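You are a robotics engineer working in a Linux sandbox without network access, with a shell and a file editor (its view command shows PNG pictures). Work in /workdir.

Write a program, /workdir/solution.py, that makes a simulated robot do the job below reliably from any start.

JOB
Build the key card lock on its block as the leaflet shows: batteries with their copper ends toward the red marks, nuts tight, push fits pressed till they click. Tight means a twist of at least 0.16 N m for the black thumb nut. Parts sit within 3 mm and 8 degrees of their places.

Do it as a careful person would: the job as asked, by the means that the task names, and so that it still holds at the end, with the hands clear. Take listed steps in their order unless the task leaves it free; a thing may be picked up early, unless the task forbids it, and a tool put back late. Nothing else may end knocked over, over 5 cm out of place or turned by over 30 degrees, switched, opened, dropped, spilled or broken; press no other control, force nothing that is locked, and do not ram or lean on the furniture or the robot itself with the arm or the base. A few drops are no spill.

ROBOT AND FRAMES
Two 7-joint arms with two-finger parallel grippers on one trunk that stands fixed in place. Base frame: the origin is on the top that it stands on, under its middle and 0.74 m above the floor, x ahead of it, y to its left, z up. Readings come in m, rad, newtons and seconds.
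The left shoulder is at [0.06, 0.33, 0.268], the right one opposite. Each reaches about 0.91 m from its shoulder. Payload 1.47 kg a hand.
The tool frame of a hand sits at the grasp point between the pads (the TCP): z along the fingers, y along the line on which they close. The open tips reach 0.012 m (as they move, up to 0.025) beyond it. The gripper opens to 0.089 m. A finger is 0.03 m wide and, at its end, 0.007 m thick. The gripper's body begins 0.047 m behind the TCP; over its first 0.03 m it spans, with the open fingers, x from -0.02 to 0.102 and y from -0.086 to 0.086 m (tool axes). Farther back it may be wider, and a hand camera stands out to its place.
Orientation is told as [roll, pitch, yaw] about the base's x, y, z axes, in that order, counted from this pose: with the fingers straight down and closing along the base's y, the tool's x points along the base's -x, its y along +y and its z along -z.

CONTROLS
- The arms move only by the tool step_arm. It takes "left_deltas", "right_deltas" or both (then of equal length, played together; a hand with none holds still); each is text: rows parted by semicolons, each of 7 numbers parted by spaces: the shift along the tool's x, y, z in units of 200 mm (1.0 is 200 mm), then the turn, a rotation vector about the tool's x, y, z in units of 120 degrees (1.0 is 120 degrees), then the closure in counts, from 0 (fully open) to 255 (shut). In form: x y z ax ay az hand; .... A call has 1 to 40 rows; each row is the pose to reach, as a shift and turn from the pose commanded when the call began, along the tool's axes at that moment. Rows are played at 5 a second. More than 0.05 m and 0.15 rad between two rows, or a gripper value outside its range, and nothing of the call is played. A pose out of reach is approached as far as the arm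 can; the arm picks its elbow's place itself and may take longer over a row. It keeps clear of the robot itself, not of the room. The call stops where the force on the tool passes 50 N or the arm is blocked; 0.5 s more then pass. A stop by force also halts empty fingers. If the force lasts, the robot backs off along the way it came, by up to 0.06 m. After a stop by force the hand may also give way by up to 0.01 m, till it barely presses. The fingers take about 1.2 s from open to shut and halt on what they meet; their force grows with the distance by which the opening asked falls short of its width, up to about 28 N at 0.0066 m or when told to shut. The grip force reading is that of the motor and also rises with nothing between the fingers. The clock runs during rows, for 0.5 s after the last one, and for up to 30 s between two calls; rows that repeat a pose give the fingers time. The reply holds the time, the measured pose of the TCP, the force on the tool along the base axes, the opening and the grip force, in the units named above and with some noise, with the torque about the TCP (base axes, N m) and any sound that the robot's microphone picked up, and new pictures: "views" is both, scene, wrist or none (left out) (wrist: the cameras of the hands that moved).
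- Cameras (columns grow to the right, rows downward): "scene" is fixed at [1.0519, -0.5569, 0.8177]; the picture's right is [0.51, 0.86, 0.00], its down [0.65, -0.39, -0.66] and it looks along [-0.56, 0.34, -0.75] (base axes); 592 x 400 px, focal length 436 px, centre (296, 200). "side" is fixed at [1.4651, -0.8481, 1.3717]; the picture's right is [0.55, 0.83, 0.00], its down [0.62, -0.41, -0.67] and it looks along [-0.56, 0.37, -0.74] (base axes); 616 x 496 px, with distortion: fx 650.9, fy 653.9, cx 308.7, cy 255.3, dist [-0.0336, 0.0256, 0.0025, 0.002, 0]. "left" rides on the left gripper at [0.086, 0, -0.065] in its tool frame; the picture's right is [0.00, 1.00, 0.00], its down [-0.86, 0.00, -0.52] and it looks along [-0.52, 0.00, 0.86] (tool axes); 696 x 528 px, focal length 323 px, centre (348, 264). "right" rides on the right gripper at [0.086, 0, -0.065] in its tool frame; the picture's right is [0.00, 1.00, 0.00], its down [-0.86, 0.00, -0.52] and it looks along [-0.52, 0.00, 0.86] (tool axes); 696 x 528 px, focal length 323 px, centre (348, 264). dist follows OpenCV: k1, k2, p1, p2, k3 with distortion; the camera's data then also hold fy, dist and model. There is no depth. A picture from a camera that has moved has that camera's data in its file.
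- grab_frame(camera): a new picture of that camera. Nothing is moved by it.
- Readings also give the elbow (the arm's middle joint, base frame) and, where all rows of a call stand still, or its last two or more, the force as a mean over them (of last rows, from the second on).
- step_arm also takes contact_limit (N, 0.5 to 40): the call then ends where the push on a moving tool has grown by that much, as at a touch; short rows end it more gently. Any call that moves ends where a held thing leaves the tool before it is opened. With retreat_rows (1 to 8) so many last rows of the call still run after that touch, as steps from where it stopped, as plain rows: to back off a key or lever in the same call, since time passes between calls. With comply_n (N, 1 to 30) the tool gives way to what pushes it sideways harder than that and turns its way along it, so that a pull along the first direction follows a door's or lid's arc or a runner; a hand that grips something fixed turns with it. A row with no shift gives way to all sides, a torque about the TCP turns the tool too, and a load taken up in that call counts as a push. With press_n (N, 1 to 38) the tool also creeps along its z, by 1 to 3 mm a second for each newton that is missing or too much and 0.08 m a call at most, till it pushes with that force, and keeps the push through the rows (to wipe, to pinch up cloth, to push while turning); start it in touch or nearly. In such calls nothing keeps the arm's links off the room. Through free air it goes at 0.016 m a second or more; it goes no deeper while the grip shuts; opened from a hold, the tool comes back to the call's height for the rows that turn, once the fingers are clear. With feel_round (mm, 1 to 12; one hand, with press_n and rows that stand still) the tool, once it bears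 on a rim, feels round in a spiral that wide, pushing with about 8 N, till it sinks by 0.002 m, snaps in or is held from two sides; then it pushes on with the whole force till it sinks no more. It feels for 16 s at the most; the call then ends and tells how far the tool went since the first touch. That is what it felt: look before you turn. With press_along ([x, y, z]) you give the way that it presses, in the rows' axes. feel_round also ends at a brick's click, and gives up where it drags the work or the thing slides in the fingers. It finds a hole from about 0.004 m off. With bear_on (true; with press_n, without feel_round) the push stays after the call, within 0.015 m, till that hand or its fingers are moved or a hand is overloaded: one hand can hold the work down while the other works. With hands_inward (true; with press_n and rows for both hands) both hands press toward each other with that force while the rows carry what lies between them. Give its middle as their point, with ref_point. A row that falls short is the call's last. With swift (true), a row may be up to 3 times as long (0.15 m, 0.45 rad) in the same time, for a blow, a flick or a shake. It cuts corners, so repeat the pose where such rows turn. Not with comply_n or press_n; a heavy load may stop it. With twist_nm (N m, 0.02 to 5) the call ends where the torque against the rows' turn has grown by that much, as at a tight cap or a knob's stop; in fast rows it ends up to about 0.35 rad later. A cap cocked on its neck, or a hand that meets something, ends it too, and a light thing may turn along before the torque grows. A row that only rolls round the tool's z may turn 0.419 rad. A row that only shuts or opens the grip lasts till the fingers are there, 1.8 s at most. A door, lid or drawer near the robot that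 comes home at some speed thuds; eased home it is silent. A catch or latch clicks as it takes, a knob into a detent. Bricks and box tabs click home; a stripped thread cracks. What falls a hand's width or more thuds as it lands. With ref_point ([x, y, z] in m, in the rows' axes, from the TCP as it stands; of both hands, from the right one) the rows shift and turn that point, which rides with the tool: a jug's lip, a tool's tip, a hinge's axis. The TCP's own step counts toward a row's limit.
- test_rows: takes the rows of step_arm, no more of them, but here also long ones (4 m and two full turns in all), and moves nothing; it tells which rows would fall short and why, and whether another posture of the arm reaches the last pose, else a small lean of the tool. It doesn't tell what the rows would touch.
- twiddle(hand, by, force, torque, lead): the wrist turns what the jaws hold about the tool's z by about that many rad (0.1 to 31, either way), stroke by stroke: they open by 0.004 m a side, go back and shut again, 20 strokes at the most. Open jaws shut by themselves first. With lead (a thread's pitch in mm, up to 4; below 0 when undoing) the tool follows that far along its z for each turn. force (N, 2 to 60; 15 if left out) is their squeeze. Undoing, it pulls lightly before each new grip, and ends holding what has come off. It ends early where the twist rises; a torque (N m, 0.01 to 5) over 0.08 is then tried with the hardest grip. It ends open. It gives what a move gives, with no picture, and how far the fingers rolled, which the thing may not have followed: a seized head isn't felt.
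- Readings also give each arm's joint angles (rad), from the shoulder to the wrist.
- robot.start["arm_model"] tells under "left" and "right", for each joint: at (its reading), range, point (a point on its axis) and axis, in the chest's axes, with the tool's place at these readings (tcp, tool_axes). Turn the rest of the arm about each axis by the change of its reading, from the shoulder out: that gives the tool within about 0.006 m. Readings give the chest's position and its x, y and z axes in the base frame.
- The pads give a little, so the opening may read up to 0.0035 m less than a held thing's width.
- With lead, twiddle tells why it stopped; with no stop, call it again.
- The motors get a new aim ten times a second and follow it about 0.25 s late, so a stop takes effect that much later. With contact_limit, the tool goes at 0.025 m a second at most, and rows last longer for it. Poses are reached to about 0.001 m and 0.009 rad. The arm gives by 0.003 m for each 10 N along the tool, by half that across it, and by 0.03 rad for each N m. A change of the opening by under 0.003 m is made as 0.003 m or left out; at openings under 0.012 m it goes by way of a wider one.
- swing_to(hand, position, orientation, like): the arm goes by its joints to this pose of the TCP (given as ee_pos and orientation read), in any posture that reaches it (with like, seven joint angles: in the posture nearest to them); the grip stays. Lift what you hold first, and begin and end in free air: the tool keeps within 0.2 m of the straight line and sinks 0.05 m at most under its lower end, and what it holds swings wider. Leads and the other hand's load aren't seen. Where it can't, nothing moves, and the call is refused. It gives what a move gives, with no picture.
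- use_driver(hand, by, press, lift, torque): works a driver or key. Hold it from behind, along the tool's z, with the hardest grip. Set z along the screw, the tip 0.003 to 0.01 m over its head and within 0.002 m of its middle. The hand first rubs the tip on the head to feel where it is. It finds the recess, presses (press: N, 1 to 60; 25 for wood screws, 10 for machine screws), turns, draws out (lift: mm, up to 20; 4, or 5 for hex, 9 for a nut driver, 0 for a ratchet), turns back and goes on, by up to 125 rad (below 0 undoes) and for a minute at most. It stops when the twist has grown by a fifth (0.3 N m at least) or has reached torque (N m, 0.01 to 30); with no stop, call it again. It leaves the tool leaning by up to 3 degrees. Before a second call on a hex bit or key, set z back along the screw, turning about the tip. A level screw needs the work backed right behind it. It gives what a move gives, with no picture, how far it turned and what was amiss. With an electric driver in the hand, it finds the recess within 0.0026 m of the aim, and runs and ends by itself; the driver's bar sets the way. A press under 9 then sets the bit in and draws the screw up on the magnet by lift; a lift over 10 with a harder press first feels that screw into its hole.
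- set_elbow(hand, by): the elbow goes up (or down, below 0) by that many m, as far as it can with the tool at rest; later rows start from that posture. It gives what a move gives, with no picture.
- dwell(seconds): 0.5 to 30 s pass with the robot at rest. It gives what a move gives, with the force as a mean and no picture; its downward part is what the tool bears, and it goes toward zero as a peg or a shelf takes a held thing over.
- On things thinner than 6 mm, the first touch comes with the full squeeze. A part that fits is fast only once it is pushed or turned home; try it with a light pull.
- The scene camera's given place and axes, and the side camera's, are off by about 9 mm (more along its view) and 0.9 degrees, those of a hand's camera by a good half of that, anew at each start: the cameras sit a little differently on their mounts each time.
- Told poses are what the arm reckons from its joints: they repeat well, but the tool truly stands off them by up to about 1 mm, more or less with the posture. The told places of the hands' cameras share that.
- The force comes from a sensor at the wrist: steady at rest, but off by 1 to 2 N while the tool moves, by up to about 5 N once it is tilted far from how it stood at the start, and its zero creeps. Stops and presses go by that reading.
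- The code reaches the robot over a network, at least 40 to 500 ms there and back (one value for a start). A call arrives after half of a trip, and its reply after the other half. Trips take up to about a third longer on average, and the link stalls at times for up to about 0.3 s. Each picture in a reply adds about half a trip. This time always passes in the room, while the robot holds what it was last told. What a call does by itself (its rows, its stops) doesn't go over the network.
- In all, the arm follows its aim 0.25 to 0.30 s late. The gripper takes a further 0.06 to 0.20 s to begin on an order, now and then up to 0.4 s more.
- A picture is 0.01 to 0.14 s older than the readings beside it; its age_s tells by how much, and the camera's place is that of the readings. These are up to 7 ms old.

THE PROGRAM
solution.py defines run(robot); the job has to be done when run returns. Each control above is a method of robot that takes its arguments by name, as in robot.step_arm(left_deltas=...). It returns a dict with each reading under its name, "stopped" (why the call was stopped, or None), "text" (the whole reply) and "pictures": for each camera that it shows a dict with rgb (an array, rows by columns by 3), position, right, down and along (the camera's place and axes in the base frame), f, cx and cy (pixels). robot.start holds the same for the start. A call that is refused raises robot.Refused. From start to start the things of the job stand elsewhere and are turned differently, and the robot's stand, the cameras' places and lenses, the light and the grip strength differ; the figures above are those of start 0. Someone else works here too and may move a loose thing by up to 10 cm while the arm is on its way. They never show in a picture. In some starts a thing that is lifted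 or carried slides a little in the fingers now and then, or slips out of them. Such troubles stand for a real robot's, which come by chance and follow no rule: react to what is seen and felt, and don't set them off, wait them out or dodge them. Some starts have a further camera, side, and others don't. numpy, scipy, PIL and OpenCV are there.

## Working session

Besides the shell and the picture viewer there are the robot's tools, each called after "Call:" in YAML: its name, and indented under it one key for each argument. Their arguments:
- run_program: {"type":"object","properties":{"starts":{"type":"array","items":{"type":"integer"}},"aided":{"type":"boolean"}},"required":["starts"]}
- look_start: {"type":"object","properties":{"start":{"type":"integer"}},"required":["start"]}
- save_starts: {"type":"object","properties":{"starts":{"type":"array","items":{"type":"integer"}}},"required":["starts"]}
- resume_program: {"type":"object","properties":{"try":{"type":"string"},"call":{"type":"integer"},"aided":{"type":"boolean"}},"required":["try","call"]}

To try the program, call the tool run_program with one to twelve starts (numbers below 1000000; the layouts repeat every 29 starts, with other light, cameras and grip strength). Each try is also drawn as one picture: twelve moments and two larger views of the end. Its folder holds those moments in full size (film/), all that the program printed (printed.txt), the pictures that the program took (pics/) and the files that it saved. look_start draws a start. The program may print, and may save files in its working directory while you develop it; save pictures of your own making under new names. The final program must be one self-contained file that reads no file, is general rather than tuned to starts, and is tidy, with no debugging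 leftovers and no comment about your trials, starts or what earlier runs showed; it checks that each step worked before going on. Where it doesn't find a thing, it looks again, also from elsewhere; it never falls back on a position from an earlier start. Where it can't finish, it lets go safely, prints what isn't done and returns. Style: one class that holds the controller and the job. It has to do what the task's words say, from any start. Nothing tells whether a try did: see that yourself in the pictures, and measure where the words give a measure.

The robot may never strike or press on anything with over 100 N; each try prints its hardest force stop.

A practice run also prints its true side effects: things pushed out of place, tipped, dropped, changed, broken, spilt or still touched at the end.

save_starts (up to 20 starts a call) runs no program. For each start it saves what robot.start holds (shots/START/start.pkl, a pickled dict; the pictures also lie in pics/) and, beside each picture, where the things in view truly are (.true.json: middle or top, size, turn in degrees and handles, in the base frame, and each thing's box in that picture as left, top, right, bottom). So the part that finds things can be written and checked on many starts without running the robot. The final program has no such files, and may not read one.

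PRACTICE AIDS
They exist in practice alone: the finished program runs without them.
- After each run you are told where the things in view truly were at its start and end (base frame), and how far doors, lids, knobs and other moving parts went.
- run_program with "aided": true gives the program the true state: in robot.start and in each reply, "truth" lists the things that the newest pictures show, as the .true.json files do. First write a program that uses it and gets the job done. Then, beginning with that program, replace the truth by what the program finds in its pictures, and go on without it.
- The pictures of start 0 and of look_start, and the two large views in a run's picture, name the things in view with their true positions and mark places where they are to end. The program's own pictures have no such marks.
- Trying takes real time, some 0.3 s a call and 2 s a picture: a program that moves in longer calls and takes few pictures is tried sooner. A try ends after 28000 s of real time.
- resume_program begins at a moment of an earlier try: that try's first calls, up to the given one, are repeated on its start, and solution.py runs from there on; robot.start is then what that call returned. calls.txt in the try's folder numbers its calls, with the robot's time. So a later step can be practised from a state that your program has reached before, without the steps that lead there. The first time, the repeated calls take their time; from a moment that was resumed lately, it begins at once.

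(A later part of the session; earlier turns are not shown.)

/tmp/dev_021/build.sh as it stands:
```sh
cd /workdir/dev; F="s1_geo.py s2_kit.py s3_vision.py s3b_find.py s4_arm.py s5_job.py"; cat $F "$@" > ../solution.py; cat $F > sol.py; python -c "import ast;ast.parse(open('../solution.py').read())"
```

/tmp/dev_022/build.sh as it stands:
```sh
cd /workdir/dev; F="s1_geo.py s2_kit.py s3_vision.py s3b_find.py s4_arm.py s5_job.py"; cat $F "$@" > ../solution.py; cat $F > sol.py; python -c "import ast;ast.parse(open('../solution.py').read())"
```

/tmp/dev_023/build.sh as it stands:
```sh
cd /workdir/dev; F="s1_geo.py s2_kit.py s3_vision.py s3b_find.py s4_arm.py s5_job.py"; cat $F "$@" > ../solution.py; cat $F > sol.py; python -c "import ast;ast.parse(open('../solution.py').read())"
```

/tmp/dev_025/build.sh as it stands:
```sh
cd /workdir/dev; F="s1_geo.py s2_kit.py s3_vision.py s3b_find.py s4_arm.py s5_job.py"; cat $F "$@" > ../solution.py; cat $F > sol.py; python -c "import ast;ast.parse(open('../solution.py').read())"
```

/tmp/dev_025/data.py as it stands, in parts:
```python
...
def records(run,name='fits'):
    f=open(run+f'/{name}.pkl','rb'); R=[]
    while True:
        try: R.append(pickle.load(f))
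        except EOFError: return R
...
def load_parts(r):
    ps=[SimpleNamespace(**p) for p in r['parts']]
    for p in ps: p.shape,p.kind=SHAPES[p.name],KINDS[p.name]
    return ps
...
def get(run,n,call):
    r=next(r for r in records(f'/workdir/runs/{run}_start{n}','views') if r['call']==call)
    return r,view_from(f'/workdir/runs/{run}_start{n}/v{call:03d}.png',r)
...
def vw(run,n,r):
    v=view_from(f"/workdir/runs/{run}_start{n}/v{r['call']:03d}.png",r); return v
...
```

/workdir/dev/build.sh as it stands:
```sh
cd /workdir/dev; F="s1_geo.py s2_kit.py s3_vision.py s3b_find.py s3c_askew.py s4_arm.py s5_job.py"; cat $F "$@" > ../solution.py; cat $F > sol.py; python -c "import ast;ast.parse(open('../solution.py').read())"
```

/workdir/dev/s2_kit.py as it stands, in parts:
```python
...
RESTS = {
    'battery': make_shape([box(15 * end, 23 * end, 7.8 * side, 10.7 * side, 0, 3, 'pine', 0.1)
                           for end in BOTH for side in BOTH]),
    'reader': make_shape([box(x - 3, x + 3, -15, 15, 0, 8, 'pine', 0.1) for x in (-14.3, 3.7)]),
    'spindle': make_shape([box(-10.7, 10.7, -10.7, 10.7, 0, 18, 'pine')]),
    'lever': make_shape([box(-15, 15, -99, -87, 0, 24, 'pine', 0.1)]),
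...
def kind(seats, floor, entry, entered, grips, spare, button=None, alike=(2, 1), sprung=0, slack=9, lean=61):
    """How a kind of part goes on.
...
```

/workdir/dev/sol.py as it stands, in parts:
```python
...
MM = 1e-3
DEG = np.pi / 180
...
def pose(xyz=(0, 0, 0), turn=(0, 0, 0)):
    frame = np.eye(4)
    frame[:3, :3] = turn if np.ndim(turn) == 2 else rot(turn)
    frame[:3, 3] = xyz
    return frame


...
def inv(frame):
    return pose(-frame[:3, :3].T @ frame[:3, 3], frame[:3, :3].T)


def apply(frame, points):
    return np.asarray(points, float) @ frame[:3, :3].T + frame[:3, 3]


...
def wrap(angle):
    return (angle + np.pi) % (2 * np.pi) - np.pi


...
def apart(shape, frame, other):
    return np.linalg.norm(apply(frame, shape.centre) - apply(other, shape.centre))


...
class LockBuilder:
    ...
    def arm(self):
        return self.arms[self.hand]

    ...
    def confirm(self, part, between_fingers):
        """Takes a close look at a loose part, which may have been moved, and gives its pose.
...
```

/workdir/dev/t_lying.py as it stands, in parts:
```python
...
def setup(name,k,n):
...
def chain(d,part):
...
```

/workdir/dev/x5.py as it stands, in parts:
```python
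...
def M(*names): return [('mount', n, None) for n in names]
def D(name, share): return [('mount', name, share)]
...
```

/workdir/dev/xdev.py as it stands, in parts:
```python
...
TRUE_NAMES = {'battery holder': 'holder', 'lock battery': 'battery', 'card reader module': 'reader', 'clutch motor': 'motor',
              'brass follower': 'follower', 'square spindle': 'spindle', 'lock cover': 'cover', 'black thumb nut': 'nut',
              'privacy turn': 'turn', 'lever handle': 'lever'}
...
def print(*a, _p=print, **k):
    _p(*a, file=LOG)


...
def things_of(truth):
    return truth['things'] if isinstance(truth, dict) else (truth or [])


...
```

```bash
cd /workdir && cat dev/t_lying.py; cat dev/t_confirm.py; cat dev/t_plan.py; cat dev/data.py
```

```text
# t_lying.py names [seed] [least gap mm] [starts]: planner on parts that lie in every way near their places
import sys
A=sys.argv[1:]; sys.argv=sys.argv[:1]
exec(open('/workdir/dev/t_plan.py').read().split("if __name__")[0])
LOG=open('/dev/null','w')
seed=int(A[1]) if len(A)>1 else 0; GAP=float(A[2])*MM if len(A)>2 else 0.007; STARTS=list(map(int,A[3].split(','))) if len(A)>3 else (0,3,9,22)
def setup(name,k,n):
    rng=np.random.default_rng([seed,k,n,len(name)]); d=offline(n)
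    for nm,kind in KINDS.items():
        if nm==name: break
        for seat in kind.seats:
            p=d.loose(nm)[0]; p.frame=d.block@seat; p.seat=seat
    part=d.loose(name)[0]; c=apply(part.frame,part.shape.centre); yaw0=yaw_of(part.frame)
    while True:
        a,r=rng.uniform(0,6.28),rng.uniform(0.0,0.1)
        yaw=yaw0+rng.uniform(-0.3,0.3) if name in('lever','cover','holder') else rng.uniform(0,6.28)
        f=flat(c[0]+r*np.cos(a),c[1]+r*np.sin(a),0,yaw)@LIES[name][k]
        on=np.min((MAT - apply(inv(d.block), apply(f,part.shape.centre))[:2, None]) * BOTH)
        room=clearance(d.obstacles(part),[(part.shape,f)])
        if GAP<room<GAP+(1 if GAP>0.005 else 0.006) and on>0.01: break
    part.frame=f
    return d,part,room
def chain(d,part):
    out=[]; name=part.name
    for k in range(6):
        keep=d.loose; d.loose=lambda nm:[part]; _,p=d.choose(name,KINDS[name].seats[0]); d.loose=keep
        s=lambda p:'%s%.0f g%d %.0f/%.0f'%(p.hand[0],p.cost,[g is p.grip for g in part.kind.grips+part.kind.spare].index(True),slant((part.frame@p.grasp)[:3,2])/DEG,slant((p.place@p.grasp)[:3,2])/DEG)
        if p: out.append('D '+s(p)); break
        p=d.plan_halt(part,KINDS[name].seats[0])
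        if not p:
            d.touch=d.press=d.move=lambda *a,**k:None
            try: d.drag(part); out.append('NONE'); break
            except RuntimeError: d.parts.append(part); out.append('drag'); continue
        out.append('h %s t%.0f'%(s(p),tilt_of(p.place)/DEG))
        f=settled(name,p.place@pose(turn=0.06*np.cross(p.place[2,:3],part.frame[2,:3]))); part.frame=raised(f,-ground_gap(part.shape,f))
    else: out.append('LOOP')
    return out
if __name__=='__main__':
  for key in A[0].split(','):
    name=key.rstrip('0123456789')
    for k in [int(c) for c in key[len(name):]] or range(len(LIES[name])):
      res=[]
      for n in STARTS:
        d,part,room=setup(name,k,n); t=time.process_time(); out=chain(d,part)
        res.append('[%d r%.0f %s %.0fs]'%(n,room/MM,' > '.join(out),time.process_time()-t))
      sys.stdout.write('%s%d '%(name,k)+' '.join(res)+'\n'); sys.stdout.flush()
exec(open('/workdir/dev/data.py').read())
class T(LockBuilder):
    def __init__(s): s.last_seen={}
    def look(s): return s.v
res={}
for d in sorted(sum((glob.glob(f'/workdir/runs/{a}') for a in sys.argv[1:]),[])):
    run,n=d.split('/')[-1].split('_start'); R=records(d,'views')
    for r in R:
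        if r['who'] not in ('measure_loose','still_there','confirm'): continue
        s=T(); s.parts=load_parts(r); s.block=r['block']; s.rests=[(RESTS[a],f) for a,f in r['rests']]; s.v=vw(run,n,r)
        p=min((p for p in s.parts if p.seat is None),key=lambda p:np.linalg.norm((apply(p.frame,p.kind.grips[0].centre)-r['tool'][:3,3])[:2]))
        off=min([np.linalg.norm(t['centre']-apply(p.frame,p.shape.centre)) for t in things_of(r['truth']) if TRUE_NAMES.get(t['name'])==p.name]+[1])/MM
        low=r['who']=='still_there'
        try: m=apart(p.shape,s.confirm(p,0.36 if low else 0.6),p.frame)/MM; ok=m<3 or not low
        except RuntimeError: ok,m=False,-1
        res[ok,off<4]=res.get((ok,off<4),0)+1
        if off>4 or not ok: print(run,n,r['call'],r['who'],p.name,'off %.1f moved %.1f'%(off,m),'accepted' if ok else 'lost',flush=True)
print(res)
import sys,os,json,glob,pickle,time
sys.path.insert(0,'/workdir/dev'); os.chdir('/tmp')
exec(open('/workdir/dev/sol.py').read()+open('/workdir/dev/xdev.py').read())
LOG=sys.stdout
def offline(n):
    st=pickle.load(open(f'/workdir/shots/{n}/start.pkl','rb'))
    T=json.load(open(f'/workdir/shots/0/pics/000_scene.true.json'))['things']
    B0=true_frame(T[0],BLOCK)
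    b=[t for f in glob.glob(f'/workdir/shots/{n}/pics/000_*.true.json') for t in json.load(open(f))['things'] if t['name']=='lock test block'][0]
    st['truth']=T
    d=Dev(SimpleNamespace(start=st,Refused=Exception)); d.from_truth()
    M=true_frame(b,BLOCK)@inv(B0); d.block=M@d.block
    for p in d.parts: p.frame=M@p.frame
    d.rests=[(a,M@f) for a,f in d.rests]
    d.hand=min(HANDS, key=lambda h: np.linalg.norm(d.block[:3, 3] - d.arms[h].points[0])); d.arm.correction=np.eye(4)
    return d
if __name__=='__main__':
  for n in map(int,sys.argv[1:]):
    d=offline(n); print('== start',n)
    for name,kind in KINDS.items():
        for seat in kind.seats:
            part,p=d.choose(name,seat)
            if p: d.hand=p.hand; d.arm.correction=np.eye(4)
            part.frame=d.block@seat; part.seat=seat
import sys,os,json,glob,pickle,time
os.chdir('/tmp')
exec(open('/workdir/dev/sol.py').read()+open('/workdir/dev/xdev.py').read())
LOG=sys.stdout
fit=plain_fit
def records(run,name='fits'):
    f=open(run+f'/{name}.pkl','rb'); R=[]
    while True:
        try: R.append(pickle.load(f))
        except EOFError: return R
def view_from(png,r):
    return SimpleNamespace(rgb=cv2.imread(png)[:,:,::-1].astype(np.float32),f=r['f'],centre=r['centre'],told=r['told'],camera=r['camera'],blur=None,paints=None,hides=[(gripper_shape(round(r['width']/MM)),r['tool'])])
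# kit layout in the block frame as measured on start 0
KIT=[('holder',-285.5,-154.8,4),('battery',-245.3,-28.8,180),('battery',-245.8,-83.4,0),('battery',-330.5,-28,0),('battery',-330.7,-83.2,180),('reader',-139.5,-200.2,0),('motor',-60.3,-200.4,70),
 ('follower',244.6,-30.4,-20),('spindle',244.5,-115.5,0),('cover',-0.5,-117,0),('nut',24.6,-199.8,0),('nut',86.6,-200.1,0),('turn',154.5,-200.1,30),('lever',320.3,-35.5,0)]
def kit(block): return [(n,block@flat(x*MM,y*MM,0,a*DEG)) for n,x,y,a in KIT]
def survey(n,run='018'):
    out=[]
    for k in ('s0','s1','s2'):
        r=pickle.load(open(f'/workdir/runs/{run}_start{n}/k_{k}.pkl','rb')); out.append(view_from(f'/workdir/runs/{run}_start{n}/k_{k}.png',r))
    return out,r['block']
STARTS=[2,5,9,10,13,17,20,22,24,26]
def draw(view,scene,im=None,col=(0,255,255),z=1):
    im=cv2.resize(np.clip(view.rgb,0,255).astype(np.uint8),None,fx=z,fy=z,interpolation=cv2.INTER_CUBIC) if im is None else im
    for k,(s,f) in enumerate(scene):
        e=visible_edges(view,s,f,scene[:k]+scene[k+1:])
        for p in e.pixel:
            x,y=np.round((p+.5)*z-.5).astype(int); im[y,x]=col
    return im
def all_views(n,run='018'):
    """calibration + survey views, recalibrated together"""
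    p=f'/tmp/av_{run}_{n}.pkl'
    if os.path.exists(p): return pickle.load(open(p,'rb'))
    d=f'/workdir/runs/{run}_start{n}'
    views,B=survey(n,run); scene=[(SHAPES[a],f) for a,f in kit(B)]
    cal=[view_from(f"{d}/v{r['call']:03d}.png",r) for r in records(d) if r['who']=='calibrate_camera']
    C=inv(views[0].told)@views[0].camera
    for v in cal: v.camera=v.told@C
    m=[fit([v],BLOCK,seek(v,BLOCK,B,scene,.008,DEG),scene,FREE).matched[0] for v in cal+views]
    C2,B2=calibrate(m,B)
    for v in cal+views: v.camera=v.told@C2
    print(n,'old',show(C),show(B),'\n   new',show(C2),show(B2))
    print('   ',*[show(fit([v],BLOCK,B2,scene).frame,B2).replace(' 0.00 | ',' ').replace('-0.00 ','').replace('0.00 ','') for v in cal+views])
    pickle.dump((cal+views,B2),open(p,'wb')); return cal+views,B2
def eight_views(n):
    views,B=all_views(n); r=pickle.load(open(f'/workdir/runs/018_start{n}/k_block.pkl','rb')); v=view_from(f'/workdir/runs/018_start{n}/k_block.png',r)
    v.camera=v.told@inv(views[0].told)@views[0].camera
    for w in views: w.blur=None; w.paints=None
    return views+[v],B
def load_parts(r):
    ps=[SimpleNamespace(**p) for p in r['parts']]
    for p in ps: p.shape,p.kind=SHAPES[p.name],KINDS[p.name]
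    return ps
def scene_of(r,ps,*but):
    return [(BLOCK,r['block'])]+[(p.shape,p.frame) for p in ps if not any(p is b for b in but)]+[(RESTS[n],f) for n,f in r['rests']]
def get(run,n,call):
    r=next(r for r in records(f'/workdir/runs/{run}_start{n}','views') if r['call']==call)
    return r,view_from(f'/workdir/runs/{run}_start{n}/v{call:03d}.png',r)
def crop_at(view,point,half=60,z=2.5,scene=None,others=(),label=''):
    c=project(view,np.asarray(point)).round().astype(int)
    im=cv2.copyMakeBorder(np.clip(view.rgb,0,255).astype(np.uint8),400,400,400,400,cv2.BORDER_CONSTANT)
    c=np.clip(c,-300,[990,820]); x0,y0=c-half
    im=cv2.resize(im[y0+400:y0+400+2*half,x0+400:x0+400+2*half],None,fx=z,fy=z,interpolation=cv2.INTER_CUBIC)
    for k,(s,f) in enumerate(scene or []):
        e=visible_edges(view,s,f,list(others))
        for p in e.pixel:
            x,y=np.round((p-(x0,y0)+.5)*z-.5).astype(int)
            if 0<=x<im.shape[1] and 0<=y<im.shape[0]: im[y,x]=[(0,255,255),(255,0,255),(255,255,0)][k%3]
    cv2.putText(im,label,(3,14),0,.45,(0,255,0),1); return im
def mosaic(ims,cols,path='/tmp/m.png'):
    ims=list(ims)
    while len(ims)%cols: ims.append(ims[0]*0)
    cv2.imwrite(path,np.vstack([np.hstack(ims[i:i+cols]) for i in range(0,len(ims),cols)])[:,:,::-1])
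import inspect
def dimfit(fn,free,groups,windows=(3,2,1.2,1),posefree=(0,1,5),prior=0.3,shift=8.0,**dims):
    """groups: [frame, [(view, others)...]]; each view also gets a small free shift"""
    d={k:v.default for k,v in inspect.signature(fn).parameters.items()}; d.update(dims); nf=len(free); npf=len(posefree)
    for within in windows:
        sh=make_shape(fn(**d)); alt=[make_shape(fn(**{**d,k:d[k]+0.05}),50*MM) for k in free]
        H=np.eye(nf)*prior; g=np.zeros(nf); back=[]; allr=[]
        for G in groups:
            rows=[]
            for i,(v,o) in enumerate(G[1]):
                e=visible_edges(v,sh,G[0],o,most=500)
                if len(e.points)<12: continue
                match_edges(e,within)
                pts,_,own=edge_points(sh,apply(inv(G[0]),v.camera[:3,3]))
                from scipy.spatial import cKDTree
                own=own[cKDTree(pts).query(e.points)[1]]; nrm=(e.points-sh.mid[own])/sh.half[own]
                r0=misses(e,G[0]); P=e.points; J=[]
                for a in alt:
                    e.points=a.mid[own]+nrm*a.half[own]; J.append((misses(e,G[0])-r0)/0.05)
                e.points=P
                for k in posefree:
                    t=np.zeros(6); t[k]=1e-5; J.append((misses(e,G[0]@pose(t[:3],t[3:]))-r0)/0.01)
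                S=np.array([(misses(e,G[0],pose(u*1e-5)@v.camera)-r0)/0.01 for u in np.eye(3)]).T
                w=e.weight*e.trust; w=w/(1+(r0/(0.6*within))**2)*60/(60+w.sum()); J=np.array(J).T
                A=np.c_[J,r0]; M=A.T@(A*w[:,None]); B=A.T@(S*w[:,None])
                rows.append(M-B@np.linalg.solve(S.T@(S*w[:,None])+shift*np.eye(3),B.T)); allr+=list(np.abs(r0[e.trust>.3]))
            if not rows: back.append(None); continue
            M=sum(rows); Pp=M[nf:-1,nf:-1]+1e-3*np.eye(npf); K=np.linalg.solve(Pp,M[nf:-1])
            H+=M[:nf,:nf]-M[:nf,nf:-1]@K[:,:nf]; g+=M[:nf,-1]-M[:nf,nf:-1]@K[:,-1]; back.append(K)
        x=-np.linalg.solve(H,g)
        for k,dx in zip(free,x): d[k]+=dx
        for G,K in zip(groups,back):
            if K is not None:
                t=np.zeros(6); t[list(posefree)]=-(K[:,:nf]@x+K[:,-1])*MM; G[0]=G[0]@pose(t[:3],t[3:])
    print(fn.__name__,'med %.2f'%np.median(allr),', '.join('%s=%.2f(%.2f)'%(k,d[k],s) for k,s in zip(free,np.sqrt(np.diag(np.linalg.inv(H))))))
    return d
def sees(r,point,far=0.26,low=400):
    l=apply(inv(r['camera']),point); px=l[:2]/max(l[2],1e-3)*r['f']+r['centre']
    return r['block'] is not None and r['who']!='calibrate_camera' and np.linalg.norm(l)<far and 30<px[0]<666 and 30<px[1]<low
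def vw(run,n,r):
    v=view_from(f"/workdir/runs/{run}_start{n}/v{r['call']:03d}.png",r); return v
def pick(xs,k): return [xs[i] for i in np.unique(np.linspace(0,len(xs)-1,k).round().astype(int))] if xs else []
```

```bash
cd /workdir && cat > dev/t_confirm.py <<'EOF'
exec(open('/workdir/dev/data.py').read())
class T(LockBuilder):
    def __init__(s): s.last_seen={}
    def look(s): return s.v
res={}; errs={}
for d in sorted(sum((glob.glob(f'/workdir/runs/{a}') for a in sys.argv[1:]),[])):
    run,n=d.split('/')[-1].split('_start'); R=records(d,'views'); prev=None
    for r in R:
        was,prev=prev,r
        if r['who']!='confirm': continue
        s=T(); s.parts=load_parts(r); s.block=r['block']; s.rests=[(RESTS[a],f) for a,f in r['rests']]; s.v=vw(run,n,r)
        p=min((p for p in s.parts if p.seat is None),key=lambda p:np.linalg.norm((apply(p.frame,p.kind.grips[0].centre)-r['tool'][:3,3])[:2]))
        off=min([np.linalg.norm(t['centre']-apply(p.frame,p.shape.centre)) for t in things_of(r['truth']) if TRUE_NAMES.get(t['name'])==p.name]+[1])/MM
        low=was['who']=='confirm' and was['tool'][2,3]>r['tool'][2,3]+0.02 and r['call']-was['call']<4
        f0=p.frame
        try:
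            f=s.confirm(p,low); m=apart(p.shape,f,f0)/MM; ok=m<3 or not low
            e=min([np.linalg.norm((t['centre']-apply(f,p.shape.centre))[:2]) for t in things_of(r['truth']) if TRUE_NAMES.get(t['name'])==p.name]+[1])/MM
            errs.setdefault((p.name,low),[]).append(m if low else e)
        except RuntimeError: ok,m=False,-1
        res[low,ok,off<4]=res.get((low,ok,off<4),0)+1
        if off>4 or not ok: print(run,n,r['call'],low,p.name,'off %.1f moved %.1f'%(off,m),'accepted' if ok else 'lost')
print(res)
for k,v in sorted(errs.items()): print(k,len(v),'med %.1f max %.1f'%(np.median(v),max(x for x in v if x<500)))
EOF
sh dev/build.sh; (time python3 dev/t_confirm.py '025_start*' > /tmp/c25.txt 2>&1) 2>&1 | grep real & python3 dev/t_confirm.py '023_start*' > /tmp/c23.txt 2>&1; wait; cat /tmp/c25.txt; head -40 /tmp/c23.txt | grep -v "med"
```

```text
real	3m35.830s
025 105 389 False lever off 4.7 moved 1.2 accepted
025 105 392 True lever off 4.2 moved 0.4 accepted
025 106 79 False battery off 30.9 moved -1.0 lost
025 110 325 False nut off 63.8 moved -1.0 lost
{(False, np.True_, np.True_): 141, (True, np.True_, np.True_): 141, (False, np.True_, np.False_): 1, (True, np.True_, np.False_): 1, (False, False, np.False_): 2}
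('battery', False) 41 med 0.5 max 1.3
('battery', True) 41 med 0.3 max 1.0
('cover', False) 10 med 0.7 max 1.7
('cover', True) 10 med 0.2 max 0.8
('follower', False) 10 med 0.4 max 1.9
('follower', True) 10 med 0.3 max 0.5
('holder', False) 10 med 1.0 max 1.7
('holder', True) 10 med 0.3 max 0.5
('lever', False) 10 med 1.5 max 4.2
('lever', True) 10 med 0.3 max 0.7
('motor', False) 10 med 1.0 max 1.5
('motor', True) 10 med 0.3 max 0.7
('nut', False) 20 med 0.7 max 2.9
('nut', True) 20 med 0.2 max 0.5
('reader', False) 10 med 0.4 max 1.3
('reader', True) 10 med 0.2 max 0.5
('spindle', False) 10 med 0.7 max 2.6
('spindle', True) 10 med 0.4 max 1.1
('turn', False) 11 med 0.7 max 2.3
('turn', True) 11 med 0.4 max 0.8
023 70 292 False cover off 63.5 moved -1.0 lost
{(False, np.True_, np.True_): 124, (True, np.True_, np.True_): 120, (False, False, np.False_): 1}
```

```bash
cd /workdir && cat > /tmp/tl.py <<'EOF'
import sys
B=sys.argv[1:]; sys.argv=['x','lever']
src=open('/workdir/dev/t_lying.py').read().replace("if __name__=='__main__':","if 0:")
exec(src)
for seed in range(int(B[0]),int(B[1])):
  for k in map(int,B[2]):
    for n in (0,3):
        d,part,room=setup('lever',k,n); t=time.process_time(); f=part.frame
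        sh=d.arms['right'].points[0]
        dist=[np.linalg.norm((apply(f,p)-sh)[:2]) for p in ((0,0,0.02),(0,-0.06,0.033))]
        out=chain(d,part)
        sys.stdout.write('seed %d lie %d n %d at %s dist hub %.3f bar %.3f: %s %.0fs\n'%(seed,k,n,(apply(inv(d.block)@f,(0,0,0.02))/MM).round(),*dist,' > '.join(out),time.process_time()-t)); sys.stdout.flush()
EOF
python3 /tmp/tl.py 0 3 012 > /tmp/a.txt & python3 /tmp/tl.py 3 6 012 > /tmp/b.txt; wait; cat /tmp/a.txt /tmp/b.txt; python3 dev/mv.py 020 021 022 023 024 025 2>&1 | tail -40
```

```text
seed 0 lie 0 n 0 at [366. -11.  22.] dist hub 0.926 bar 0.917: NONE 19s
seed 0 lie 0 n 3 at [294. -39.  22.] dist hub 0.825 bar 0.811: D r1 g0 33/30 0s
seed 0 lie 1 n 0 at [271. -12.  12.] dist hub 0.832 bar 0.829: h r6 g2 38/38 t90 > h r9 g2 45/45 t180 > h r8 g2 30/60 t90 > D r7 g0 39/90 12s
seed 0 lie 1 n 3 at [308.  15.  12.] dist hub 0.847 bar 0.813: h r7 g2 45/45 t90 > h r9 g2 30/60 t180 > h r9 g2 30/60 t90 > D r7 g0 39/90 11s
seed 0 lie 2 n 0 at [279.  11.  12.] dist hub 0.844 bar 0.859: h r6 g2 30/30 t90 > D r7 g0 39/90 7s
seed 0 lie 2 n 3 at [297.   2.  12.] dist hub 0.834 bar 0.842: h r6 g2 30/30 t90 > D r7 g0 39/90 7s
seed 1 lie 0 n 0 at [366.  -6.  22.] dist hub 0.926 bar 0.910: NONE 20s
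seed 1 lie 0 n 3 at [352. -48.  22.] dist hub 0.882 bar 0.892: h r12 g2 54/54 t14 > D r0 g0 6/7 19s
seed 1 lie 1 n 0 at [391. -33.  12.] dist hub 0.947 bar 0.916: NONE 5s
seed 1 lie 1 n 3 at [341.  30.  12.] dist hub 0.882 bar 0.855: NONE 6s
seed 1 lie 2 n 0 at [290.  27.  12.] dist hub 0.858 bar 0.858: h r6 g2 38/38 t90 > D r7 g0 39/90 7s
seed 1 lie 2 n 3 at [348. -11.  12.] dist hub 0.882 bar 0.884: h r9 g2 45/45 t90 > D r7 g0 39/90 7s
seed 2 lie 0 n 0 at [350. -14.  22.] dist hub 0.910 bar 0.906: NONE 21s
seed 2 lie 0 n 3 at [295.  11.  22.] dist hub 0.833 bar 0.823: D r1 g0 33/30 1s
seed 2 lie 1 n 0 at [370. -46.  12.] dist hub 0.925 bar 0.910: NONE 5s
seed 2 lie 1 n 3 at [302.   7.  12.] dist hub 0.840 bar 0.823: h r6 g2 38/38 t90 > h r9 g2 30/60 t180 > h r9 g2 30/60 t90 > D r7 g0 39/90 10s
seed 2 lie 2 n 0 at [319.  53.  12.] dist hub 0.892 bar 0.897: h r11 g2 53/53 t90 > D r7 g0 39/90 7s
seed 2 lie 2 n 3 at [314. -23.  12.] dist hub 0.847 bar 0.870: h r7 g2 30/30 t90 > D r8 g0 39/90 7s
seed 3 lie 0 n 0 at [ 277. -102.   22.] dist hub 0.827 bar 0.827: D r4 g0 37/31 1s
seed 3 lie 0 n 3 at [313.  17.  22.] dist hub 0.852 bar 0.835: D r2 g0 37/31 1s
seed 3 lie 1 n 0 at [370.  -1.  12.] dist hub 0.931 bar 0.901: NONE 5s
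seed 3 lie 1 n 3 at [267.  -7.  12.] dist hub 0.803 bar 0.800: h r5 g0 20/20 t90 > h r9 g2 30/60 t180 > h r9 g2 30/60 t90 > D r7 g0 39/90 9s
seed 3 lie 2 n 0 at [285.  18.  12.] dist hub 0.851 bar 0.856: h r6 g2 38/38 t90 > D r7 g0 39/90 7s
seed 3 lie 2 n 3 at [328.   3.  12.] dist hub 0.865 bar 0.867: h r7 g2 38/38 t90 > D r7 g0 39/90 7s
seed 4 lie 0 n 0 at [350. -96.  22.] dist hub 0.900 bar 0.907: NONE 20s
seed 4 lie 0 n 3 at [301. -33.  22.] dist hub 0.833 bar 0.810: D r1 g0 33/30 0s
seed 4 lie 1 n 0 at [292.  31.  12.] dist hub 0.861 bar 0.855: h r9 g2 45/45 t90 > h r9 g2 45/45 t180 > h r8 g2 30/60 t90 > D r7 g0 39/90 12s
seed 4 lie 1 n 3 at [376.   7.  12.] dist hub 0.912 bar 0.888: NONE 5s
seed 4 lie 2 n 0 at [365. -71.  12.] dist hub 0.917 bar 0.911: NONE 5s
seed 4 lie 2 n 3 at [357. -21.  12.] dist hub 0.890 bar 0.894: h r9 g2 53/53 t90 > D r7 g0 39/90 7s
seed 5 lie 0 n 0 at [370. -99.  22.] dist hub 0.920 bar 0.914: NONE 19s
seed 5 lie 0 n 3 at [327.  13.  22.] dist hub 0.865 bar 0.845: D r3 g0 41/33 1s
seed 5 lie 1 n 0 at [293.  37.  12.] dist hub 0.863 bar 0.842: h r8 g2 53/53 t90 > h r9 g2 30/60 t180 > h r9 g2 30/60 t90 > D r7 g0 39/90 11s
seed 5 lie 1 n 3 at [ 365. -104.   12.] dist hub 0.891 bar 0.896: NONE 5s
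seed 5 lie 2 n 0 at [307.  28.  12.] dist hub 0.875 bar 0.872: h r8 g2 45/45 t90 > D r7 g0 39/90 7s
seed 5 lie 2 n 3 at [374.  -3.  12.] dist hub 0.909 bar 0.901: NONE 5s
021_start9 252 ['battery@161 t=263.3 by [-281.   -9.  -55.] yaw -1 tilt 1 room -3 (no rests -1)', 'reader@161 t=263.3 by [-65.   6.  -4.] yaw 3 tilt 13 room 28 (no rests 36)', 'motor@161 t=263.3 by [-4. 10.  0.] yaw -4 tilt 0 room 30 (no rests 30)', 'nut@161 t=263.3 by [-5.  7.  0.] yaw 61 tilt 0 room 37 (no rests 37)', 'spindle@366 t=535.4 by [-51. 111.  -0.] yaw 15 tilt 0 room -8 (no rests 62)']
022_start30 20 []
022_start31 36 ['cover@24 t=39.5 by [-43.  32.  -0.] yaw 0 tilt 0 room 9 (no rests 9)']
022_start33 32 []
022_start34 36 []
022_start36 16 ['cover@24 t=36.8 by [61. -7. -0.] yaw 0 tilt 0 room 11 (no rests 13)']
022_start38 36 []
022_start49 32 []
022_start51 36 []
022_start55 20 []
023_start58 101 []
023_start61 70 []
023_start66 102 []
023_start67 70 []
023_start68 73 []
023_start69 67 []
023_start70 82 ['cover@196 t=388.7 by [-59.  24.  -0.] yaw 0 tilt 0 room 1 (no rests 18)']
023_start71 87 []
023_start72 66 []
023_start80 67 []
024_start81 35 ['reader@70 t=143.7 by [-128.  228.   -4.] yaw -3 tilt 13 room 25 (no rests 28)']
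024_start82 13 ['lever@50 t=117.6 by [ 64. -46. -11.] yaw -49 tilt 90 room 21 (no rests 80)']
024_start83 168 ['spindle@67 t=140.4 by [-60. -37. -17.] yaw 132 tilt 90 room 16 (no rests 16)', 'reader@440 t=741.8 by [138. 185.  42.] yaw 12 tilt 0 room -19 (no rests -19)']
024_start84 54 ['holder@57 t=119.0 by [ 0. 18.  0.] yaw 0 tilt 0 room 19 (no rests 23)', 'motor@138 t=247.2 by [-166.  234.    0.] yaw -54 tilt 0 room 33 (no rests 35)', 'nut@254 t=427.3 by [-5. 82. 34.] yaw -48 tilt 0 room -14 (no rests -14)']
024_start85 142 ['lever@72 t=167.7 by [ -70. -127.  -10.] yaw 163 tilt 90 room 27 (no rests 29)', 'motor@270 t=556.7 by [44. 88. 34.] yaw -77 tilt 0 room -17 (no rests -17)']
024_start86 35 ['nut@69 t=145.2 by [189.  29.   0.] yaw -0 tilt 0 room 39 (no rests 42)']
024_start87 16 ['battery@68 t=139.1 by [187.  -3.  40.] yaw -177 tilt 9 room -14 (no rests -14)']
024_start88 15 []
024_start89 12 []
024_start90 190 ['holder@102 t=188.2 by [215. 145.  47.] yaw 4 tilt 0 room -15 (no rests -15)', 'turn@373 t=579.9 by [-35.  83.  35.] yaw -28 tilt 0 room -16 (no rests -16)']
025_start103 69 []
025_start104 93 []
025_start105 67 []
025_start106 80 ['battery@79 t=153.8 by [31.  0. -0.] yaw -1 tilt 2 room 2 (no rests 10)']
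025_start107 67 []
025_start108 67 []
025_start110 79 ['nut@325 t=696.0 by [28. 57.  0.] yaw 4 tilt 0 room 46 (no rests 46)']
025_start112 69 []
025_start114 67 []
025_start115 71 []
```

```bash
cd /workdir && cat > /tmp/ts.py <<'EOF'
import sys
B=sys.argv[1:]; sys.argv=['x','lever']
src=open('/workdir/dev/t_lying.py').read().replace("if __name__=='__main__':","if 0:")
exec(src)
for seed in range(int(B[0]),int(B[1])):
    for n in (0,22):
        d,part,room=setup('spindle',1,n); t=time.process_time()
        roll=np.random.default_rng(seed+n).uniform(0,45); c=part.shape.centre
        part.frame=f=part.frame@pose(c,(0,0,roll*DEG))@pose(-c)
        sh=d.arm.points[0]; o=apply(f,c)-sh
        out=chain(d,part)
        sys.stdout.write('seed %d n %d roll %.0f dist %.3f top dir vs outward %.0f: %s %.0fs\n'%(seed,n,roll,np.linalg.norm(o[:2]),wrap(np.arctan2(f[1,2],f[0,2])-np.arctan2(o[1],o[0]))/DEG,' > '.join(out),time.process_time()-t)); sys.stdout.flush()
EOF
python3 /tmp/ts.py 0 5 > /tmp/a.txt & python3 /tmp/ts.py 5 10 > /tmp/b.txt; wait; cat /tmp/a.txt /tmp/b.txt; cat dev/s3c_askew.py
```

```text
seed 0 n 0 roll 29 dist 0.822 top dir vs outward -153: h r6 g2 38/38 t90 > D r6 g1 30/60 3s
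seed 0 n 22 roll 16 dist 0.281 top dir vs outward -98: h l10 g2 30/60 t0 > D l0 g0 0/0 2s
seed 1 n 0 roll 23 dist 0.751 top dir vs outward -48: h r7 g2 11/11 t90 > D r5 g1 30/60 3s
seed 1 n 22 roll 31 dist 0.175 top dir vs outward -69: h l9 g2 38/52 t0 > D l0 g0 0/0 2s
seed 2 n 0 roll 12 dist 0.767 top dir vs outward -122: h r8 g2 60/30 t0 > D r0 g1 0/0 1s
seed 2 n 22 roll 15 dist 0.256 top dir vs outward 14: h l3 g1 17/17 t90 > D l5 g1 30/60 3s
seed 3 n 0 roll 4 dist 0.778 top dir vs outward -175: D r7 g1 38/52 0s
seed 3 n 22 roll 7 dist 0.194 top dir vs outward -151: h l4 g1 24/24 t90 > D l7 g1 37/52 4s
seed 4 n 0 roll 42 dist 0.805 top dir vs outward 69: h r11 g3 25/25 t90 > D r6 g1 60/30 4s
seed 4 n 22 roll 22 dist 0.288 top dir vs outward -11: h l5 g2 10/10 t90 > D l5 g1 30/60 4s
seed 5 n 0 roll 36 dist 0.771 top dir vs outward -70: h r8 g2 23/23 t90 > D r6 g1 30/60 3s
seed 5 n 22 roll 31 dist 0.229 top dir vs outward -75: h l8 g2 38/52 t0 > D l0 g0 0/0 1s
seed 6 n 0 roll 24 dist 0.811 top dir vs outward 52: h r8 g2 38/38 t90 > D r5 g1 30/60 3s
seed 6 n 22 roll 38 dist 0.236 top dir vs outward -143: h l5 g2 7/7 t90 > D l5 g1 30/60 3s
seed 7 n 0 roll 28 dist 0.732 top dir vs outward -90: drag > h r9 g2 13/13 t90 > D r5 g1 30/60 12s
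seed 7 n 22 roll 2 dist 0.265 top dir vs outward -86: D l7 g1 45/45 1s
seed 8 n 0 roll 15 dist 0.747 top dir vs outward 59: h r5 g2 23/23 t90 > D r5 g1 30/60 3s
seed 8 n 22 roll 11 dist 0.204 top dir vs outward -135: h l8 g2 30/30 t90 > D l7 g1 37/52 5s
seed 9 n 0 roll 39 dist 0.807 top dir vs outward -51: h r13 g2 24/24 t90 > D r6 g1 30/60 2s
seed 9 n 22 roll 41 dist 0.272 top dir vs outward 85: h l10 g2 53/38 t0 > D l0 g0 0/0 2s
# ---------------------------------------------------------------- finding a part that has fallen and may lie anyhow

SIDES = np.array([rot((0, 0, k * GOLDEN_ANGLE)) @ (np.sqrt(1 - z * z), 0, z) for k, z in enumerate(np.linspace(-1, 1, 200))])


@lru_cache(maxsize=None)
def aspects(name):
    """What a part shows toward each of the sides: points spread over its picture, their paints, and the area."""
    shape, rng, shown = SHAPES[name], np.random.default_rng(0), []
    disc = rng.permutation(grid((-1, 1), (-1, 1), 0.03)) * shape.radius
    for side in SIDES:
        rays = disc @ Rotation.align_vectors([(0, 0, 1)], [side])[0].as_matrix() - 10 * side
        rays /= np.linalg.norm(rays, axis=1)[:, None]
        depth, which, _ = cast(shape, shape.centre + 10 * side, rays)
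        hits = np.flatnonzero(np.isfinite(depth))
        some = np.resize(hits, 64)
        shown.append((10 * side + rays[some] * depth[some, None], shape.paint[which[some]], len(hits) / len(disc)))
    return [np.array(column) for column in zip(*shown)]


def read_strangeness(view, scene, block):
    """Notes in a view how far off the known things are, and how little they account for the colour of each pixel."""
    size = view.rgb.shape[1::-1]
    pixels = np.stack(np.meshgrid(np.arange(1, size[0], 3), np.arange(1, size[1], 3)), -1)
    depth, paint = (value.reshape(pixels.shape[:2]) for value in trace(view, pixels.reshape(-1, 2), [*scene, *view.hides])[:2])
    rays = rays_of(view, pixels.reshape(-1, 2)).reshape(*paint.shape, 3)
    ground = apply(inv(block), view.camera[:3, 3] + rays * (view.camera[2, 3] - MAT_TOP) / np.maximum(-rays[..., 2:], 0.01))
    off_mat = ((np.array(MAT) - ground[..., :2, None]) * BOTH < 0).any((2, 3)) & (paint == 0)
    known = 255 * cv2.resize(np.uint8(off_mat), size)
    for index in np.unique(paint[paint > 0]):
        known = np.maximum(known, cv2.resize(cv2.dilate(np.uint8(paint == index), np.ones((3, 3))), size) * view.paints[index])
    view.depth = cv2.resize(np.float32(np.minimum(depth, 9)), size, interpolation=cv2.INTER_NEAREST)
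    view.strange = np.float32(1 - 0.75 * known / 255) / 255


def evidence(view, points, paints):
    """How much a view speaks for (above 0) or against these paints at these points; 0 where it doesn't show them."""
    pixels = np.rint(project(view, points)).astype(int)
    inside = in_picture(view, pixels, 0)
    columns, rows = np.moveaxis(pixels * inside[..., None], -1, 0)
    shown = inside & (np.linalg.norm(points - view.camera[:3, 3], axis=-1) < view.depth[rows, columns] + MM)
    return shown * (view.paints[paints, rows, columns] * view.strange[rows, columns] - 0.35)


def covering(views, name, middles, turns):
    """How well a part covers pixels of its colours that nothing else accounts for, in each of many poses."""
    (points, paints, areas), total = aspects(name), 0
    for view in views:
        side = (np.einsum('ni,nij->nj', view.camera[:3, 3] - middles, turns) @ SIDES.T).argmax(1)
        placed = middles[:, None] + points[side] @ turns.transpose(0, 2, 1)
        total = total + areas[side] * (evidence(view, placed, paints[side]) - 2 * (placed[..., 2] < MAT_TOP - MM)).mean(1)
    return total


def unlike(name, frame, other):
    """How different two poses of a part are, as a share of its size."""
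    turn = min(gap(frame @ pose(turn=alike), other)[1] for alike in KINDS[name].alike)
    return apart(SHAPES[name], frame, other) / SHAPES[name].radius + 0.5 * turn


def rough_poses(views, name, area, most):
    """The poses that its colours suggest for a part over an area, found by trial and improvement from many seeds."""
    shape, rng, spots, count = SHAPES[name], np.random.default_rng(0), [], 400
    for height in np.arange(0.004, 0.11, 0.004):
        layer = apply(area[0], grid(*area[1:], 0.004)) * (1, 1, 0) + (0, 0, MAT_TOP + height)
        spots += list(layer[sum(evidence(view, layer[:, None], np.unique(shape.paint)).max(1) for view in views) > 0.4])
    if not spots:
        return []
    _, cell, crowd = np.unique(np.floor(np.array(spots) / shape.radius), axis=0, return_inverse=True, return_counts=True)
    chance = crowd[cell.ravel()] ** -0.5
    middles, turns = rng.choice(spots, count, p=chance / chance.sum()), np.tile(np.eye(3), (count, 1, 1))
    scores, found = np.full(count, -np.inf), []
    for angle in np.r_[[3] * 30, np.geomspace(0.6, 0.03, 150)]:
        shifts, twists = rng.normal(size=(2, count, 3)) * rng.random((2, count, 1))
        moved = middles + shifts * min(angle, 0.3) * 0.4 * shape.radius
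        turned = Rotation.from_rotvec(twists * angle).as_matrix() @ turns
        score = covering(views, name, moved, turned)
        better = score > scores
        middles[better], turns[better], scores[better] = moved[better], turned[better], score[better]
    for k in np.argsort(-scores):
        frame = pose(middles[k], turns[k]) @ pose(-shape.centre)
        if scores[k] > 0 and len(found) < most and all(unlike(name, frame, other) > 0.3 for other in found):
            found.append(frame)
    return found


def refined(views, name, frame, others):
    """Two matches from a rough pose: the part askew, which has to show more clearly, and lying level on something."""
    shape = SHAPES[name]
    views = best_views(views, outline([(shape, frame)])[::20])

    def fitted(start, rise, tilt):
        return fit(views, shape, start, others, (0.01, 0.01, rise, tilt, tilt, 0.3), pose(apply(start, shape.centre)),
                   (6, 4, 4, 2.5, 1.5, 1)).frame

    askew = judge(views, shape, fitted(frame, 0.01, 0.3), others, MM, 0)
    askew.score -= 0.1 + 50 * max(0.0, -ground_gap(shape, askew.frame) - MM)
    level = settled(name, askew.frame)
    level = on_mat(shape, level) if ground_gap(shape, level) < 0.006 else fitted(level, 0.01, 0)
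    return askew, judge(views, shape, level, others, 3 * MM, 0.1)


def merit(name, match):
    """How far a match of a lost part is to be believed: colours don't make up for edges, and most parts land upright."""
    return min(match.score, 1.7 * match.share + 0.2 * (match.score - 1)) - 0.012 * tilt_of(match.frame) * (name != 'battery')
```

```bash
cd /workdir && cat dev/x5.py; cat /tmp/tests.py; cat dev/go5.sh; cat dev/t5.py; cat dev/lg.sh; cat dev/vs.py
```

```text
def slot():
    for k in range(100):
        try: os.mkdir(f'/tmp/slots/{k}'); return k
        except FileExistsError: pass

class X(Dev):
    most, longest, drop = 6, 1700, None
    def line_up(s, part):
        if s.drop is not None:
            share, s.drop = s.drop, None
            if share > 0:
                stops = s.route(s.over(part, part.kind.entry + 0.012), CRUISE + 0.028 * (share > 0.5))
                at = between(stops[0], stops[-1], share)
                s.travel(at) if share > 0.05 else s.move(at)
            log('DROP', part.name, share, show(part.frame, s.block))
            s.held = None; s.set_opening(float(s.reading('gripper_width')) + 0.008); s.lose(part, 'was dropped')
        super().line_up(part)

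    def put(s, name, up, x, y, yaw, rise):
        part = s.loose(name)[0]; old = part.frame
        for turn in (0, 30, -30, 60, -60, 90, -90, 135, -135, 180):
            plan = s.plan(part, [s.block @ flat(x * MM, y * MM, rise * MM - MAT_TOP, (yaw + turn) * DEG) @ lie(name, up)], True)
            if plan: break
        else: raise RuntimeError('no plan for the set-up')
        s.hover(part, plan); part.frame = s.confirm(part, False); s.take(part, plan); part.home = plan.place; s.let_go()
        s.move(raised(s.arm.aim, 0.05)); part.frame = old

    def shove(s, name, y):
        part = s.loose(name)[0]; way = s.block[:3, 1] * np.sign(y)
        point = apply(part.frame, (0, -np.sign(y) * part.shape.high[1], part.shape.high[2]))
        s.touch(tips_on(point - 0.003 * way - (0, 0, MM), np.arctan2(way[1], way[0]) + np.pi, 30 * DEG), 0.008)
        s.press(8, line(s.arm.aim, pose(way * abs(y) * MM) @ s.arm.aim, 0.002))
        s.move(raised(s.arm.aim, 0.04), 0.01)

U = (0, 0, 1)
def M(*names): return [('mount', n, None) for n in names]
def D(name, share): return [('mount', name, share)]
exec(open('/tmp/tests.py').read())

def run(robot):
    import traceback
    try:
        k = slot(); d = X(robot); d.clear_the_view(); d.find_block(); d.find_parts()
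        for how, name, *a in TESTS[k % len(TESTS)]:
            log('TEST', how, name, a, '%.0f s' % d.reply['time_s']); d.mishaps = 0
            try:
                if how == 'mount':
                    d.drop = a[0]; seats = KINDS[name].seats[::-1 if name == 'nut' else 1]
                    part = d.complete(name, seats[sum(p.name == name and p.seat is not None for p in d.parts)]); d.measure_seated(part); log('MOUNTED', name)
                    if name == 'lever': d.straighten(part)
                else:
                    getattr(d, how)(name, *a); d.robot.grab_frame(camera='scene'); d.audit()
            except (RuntimeError, TimeoutError) as e:
                log('FAILED', name, repr(e)); d.let_go()
            if d.reply['time_s'] > d.longest: break
        log('END', d.reply['time_s'])
    except Exception:
        log(traceback.format_exc()); print('EXC')
TESTS = [
  D('follower', 0.03) + D('spindle', 0.15) + [('shove', 'cover', 32)] + M('cover') + D('turn', 0.03) + D('lever', 0.15),
  M('follower') + D('spindle', 0.03) + [('shove', 'cover', 30)] + M('cover', 'turn') + D('lever', 0.03),
  M('follower') + D('spindle', 0.3) + D('cover', 0.03) + D('turn', 0.15) + D('lever', 0.3),
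  M('follower') + D('spindle', 0.22) + D('cover', 0.15) + M('turn') + [('put', 'lever', U, 270, -100, 0, 0)] + M('lever'),
  M('follower') + [('put', 'spindle', U, 215, -180, 20, 0)] + M('spindle') + [('shove', 'cover', 33)] + M('cover', 'turn') + [('put', 'lever', U, 290, -150, 0, 0)] + M('lever'),
  D('follower', 0.15) + D('spindle', 0.0) + M('cover') + D('nut', 0.03) + D('lever', 0.2),
  D('holder', 0.03) + D('battery', 0.03) + D('battery', 0.15) + D('battery', 0.3) + D('battery', 0.0) + D('reader', 0.03) + D('motor', 0.03),
  D('holder', 0.15) + D('battery', 0.5) + D('battery', 0.7) + D('battery', 0.85) + D('reader', 0.15) + D('motor', 0.15),
  D('holder', 0.3) + D('battery', 0.95) + D('reader', 0.5) + D('motor', 0.5) + [('put', 'nut', (1, 0, 0), -230, -208, 0, 1)] + M('cover', 'nut'),
  D('holder', 0.7) + D('reader', 0.8) + [('put', 'motor', (1, 0, 0), -230, -208, 0, 1)] + M('motor') + D('follower', 0.7) + D('cover', 0.6),
]
python3 -c "
s=open('/workdir/dev/x5.py').read().replace(\"exec(open('/tmp/tests.py').read())\",open('/tmp/tests.py').read()); open('/tmp/x5.py','w').write(s)"
rm -rf /tmp/slots; mkdir -m 777 /tmp/slots; sh /workdir/dev/build.sh xdev.py /tmp/x5.py; date
import sys,re
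for n in sys.argv[2:]:
    print('\n==',n,end=''); on=False; t=0
    for l in open(f'/workdir/runs/{sys.argv[1]}_start{n}/dev.txt'):
        l=l.strip(); o=None
        r=lambda s:re.sub(r'(-?\d+\.\d*)',lambda m:'%.0f'%float(m[1]),s).replace('-0','0').replace(' | ','|')
        if l.startswith('TEST'): on=True; w=l.split(); o='\n'+(w[1]+' ')*(w[1]!='mount')+w[2]+':'
        elif not on: continue
        elif l.startswith('touch'): t+=1
        elif l.startswith('DROP'): o='drop'+r(l[l.index('('):l.index('|')]).strip()+')'
        elif l.startswith('INSPECT'):
            m=re.search(r'cpu (\S+/\S+).*(\(.*\))',l); o='I'+(m[1].replace('0.','.')+r(m[2])*(float(m[1].split('/')[1])>0.9) if m else '-')
        elif l.startswith('PLAN none'): o='n'
        elif l.startswith('PLAN'): o='P'+re.search(r'lean (\S+)',l)[1]
        elif l.startswith('DRAG'): o='DRAG'
        elif l.startswith('Looking again'): o='!'+' '.join(l.split()[5:8]).rstrip('.') if 'dropped' not in l else None
        elif l.startswith(('MOUNTED','FAILED')): o=l.split()[0]
        if o:
            if t>3: print(f' t{t}',end='')
            t=0; print(o if o=='n' else ' '+o,end='')
# lg.sh RUN START 'from-regex' ['to-regex']: filtered dev log
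awk "/$3/{f=1} f&&/${4:-ZZZZ}/&&n++>=0&&!/$3/{exit} f" /workdir/runs/$1_start$2/dev.txt | grep -v -e "fitted" -e "CHECKPOINT" -e FORGET -e "^Looking" -e "TOUCH *$" | sed -E 's/([0-9]\.[0-9])[0-9]+/\1/g; s/-0\.0/0/g; s/ 0\.0/ 0/g; s/  +/ /g' | cut -c1-170
# vs.py name RUN:START:call0-call1[:who,who] ... : mosaic of views with the believed part drawn
import sys; A=sys.argv[1:]
exec(open('/workdir/dev/data.py').read())
ims=[]
for a in A[1:]:
    run,n,cs,*who=a.split(':'); c0,c1=map(int,cs.split('-')); who=who[0].split(',') if who else ['confirm','line_up']
    for r in records(f'/workdir/runs/{run}_start{n}','views'):
        if c0<=r['call']<=c1 and r['who'] in who:
            v=vw(run,n,r); im=draw(v,[(p.shape,p.frame) for p in load_parts(r) if p.name==A[0]])
            im=cv2.dilate(np.uint8((im==(0,255,255)).all(2)),np.ones((2,2)))[...,None]*np.uint8([0,255,255])|im
            cv2.putText(im,f"{n} {r['call']} {r['who']}",(3,24),0,.9,(255,0,0),2); ims.append(cv2.resize(im,None,fx=.66,fy=.66,interpolation=cv2.INTER_AREA))
mosaic(ims[:9],3)
```

```bash
cd /workdir && cat > /tmp/tests.py <<'EOF'
TESTS = [
  M('follower') + D('spindle', 0.03) + [('shove', 'cover', 38)] + M('cover', 'turn') + D('lever', 0.03),
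  M('follower') + D('spindle', 0.15) + [('shove', 'cover', 38)] + M('cover', 'turn') + D('lever', 0.15),
  M('follower') + D('spindle', 0.3) + M('cover', 'turn') + D('lever', 0.3),
  M('holder') + D('battery', 0.03) + D('battery', 0.15) + D('battery', 0.3) + D('battery', 0.0) + D('reader', 0.03) + D('motor', 0.03),
  M('follower') + D('spindle', 0.08) + [('shove', 'cover', 35)] + M('cover', 'turn') + [('put', 'lever', U, 270, -100, 0, 0)] + M('lever'),
  M('holder') + D('battery', 0.5) + D('battery', 0.7) + D('battery', 0.85) + D('battery', 0.95) + D('reader', 0.15) + D('motor', 0.15),
  M('follower', 'spindle', 'cover', 'turn') + [('put', 'lever', U, 290, -150, 0, 0)] + M('lever'),
  M('holder') + D('battery', 0.06) * 4 + D('reader', 0.0) + D('motor', 0.5),
  M('follower') + D('spindle', 0.0) + M('cover') + D('nut', 0.03) + M('turn') + D('lever', 0.0),
  M('follower', 'spindle', 'cover') + D('turn', 0.03) + D('lever', 0.08),
]
EOF
cp /tmp/tests.py dev/tests_030.py; sh dev/go5.sh
```

```text
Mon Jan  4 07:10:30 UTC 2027
```

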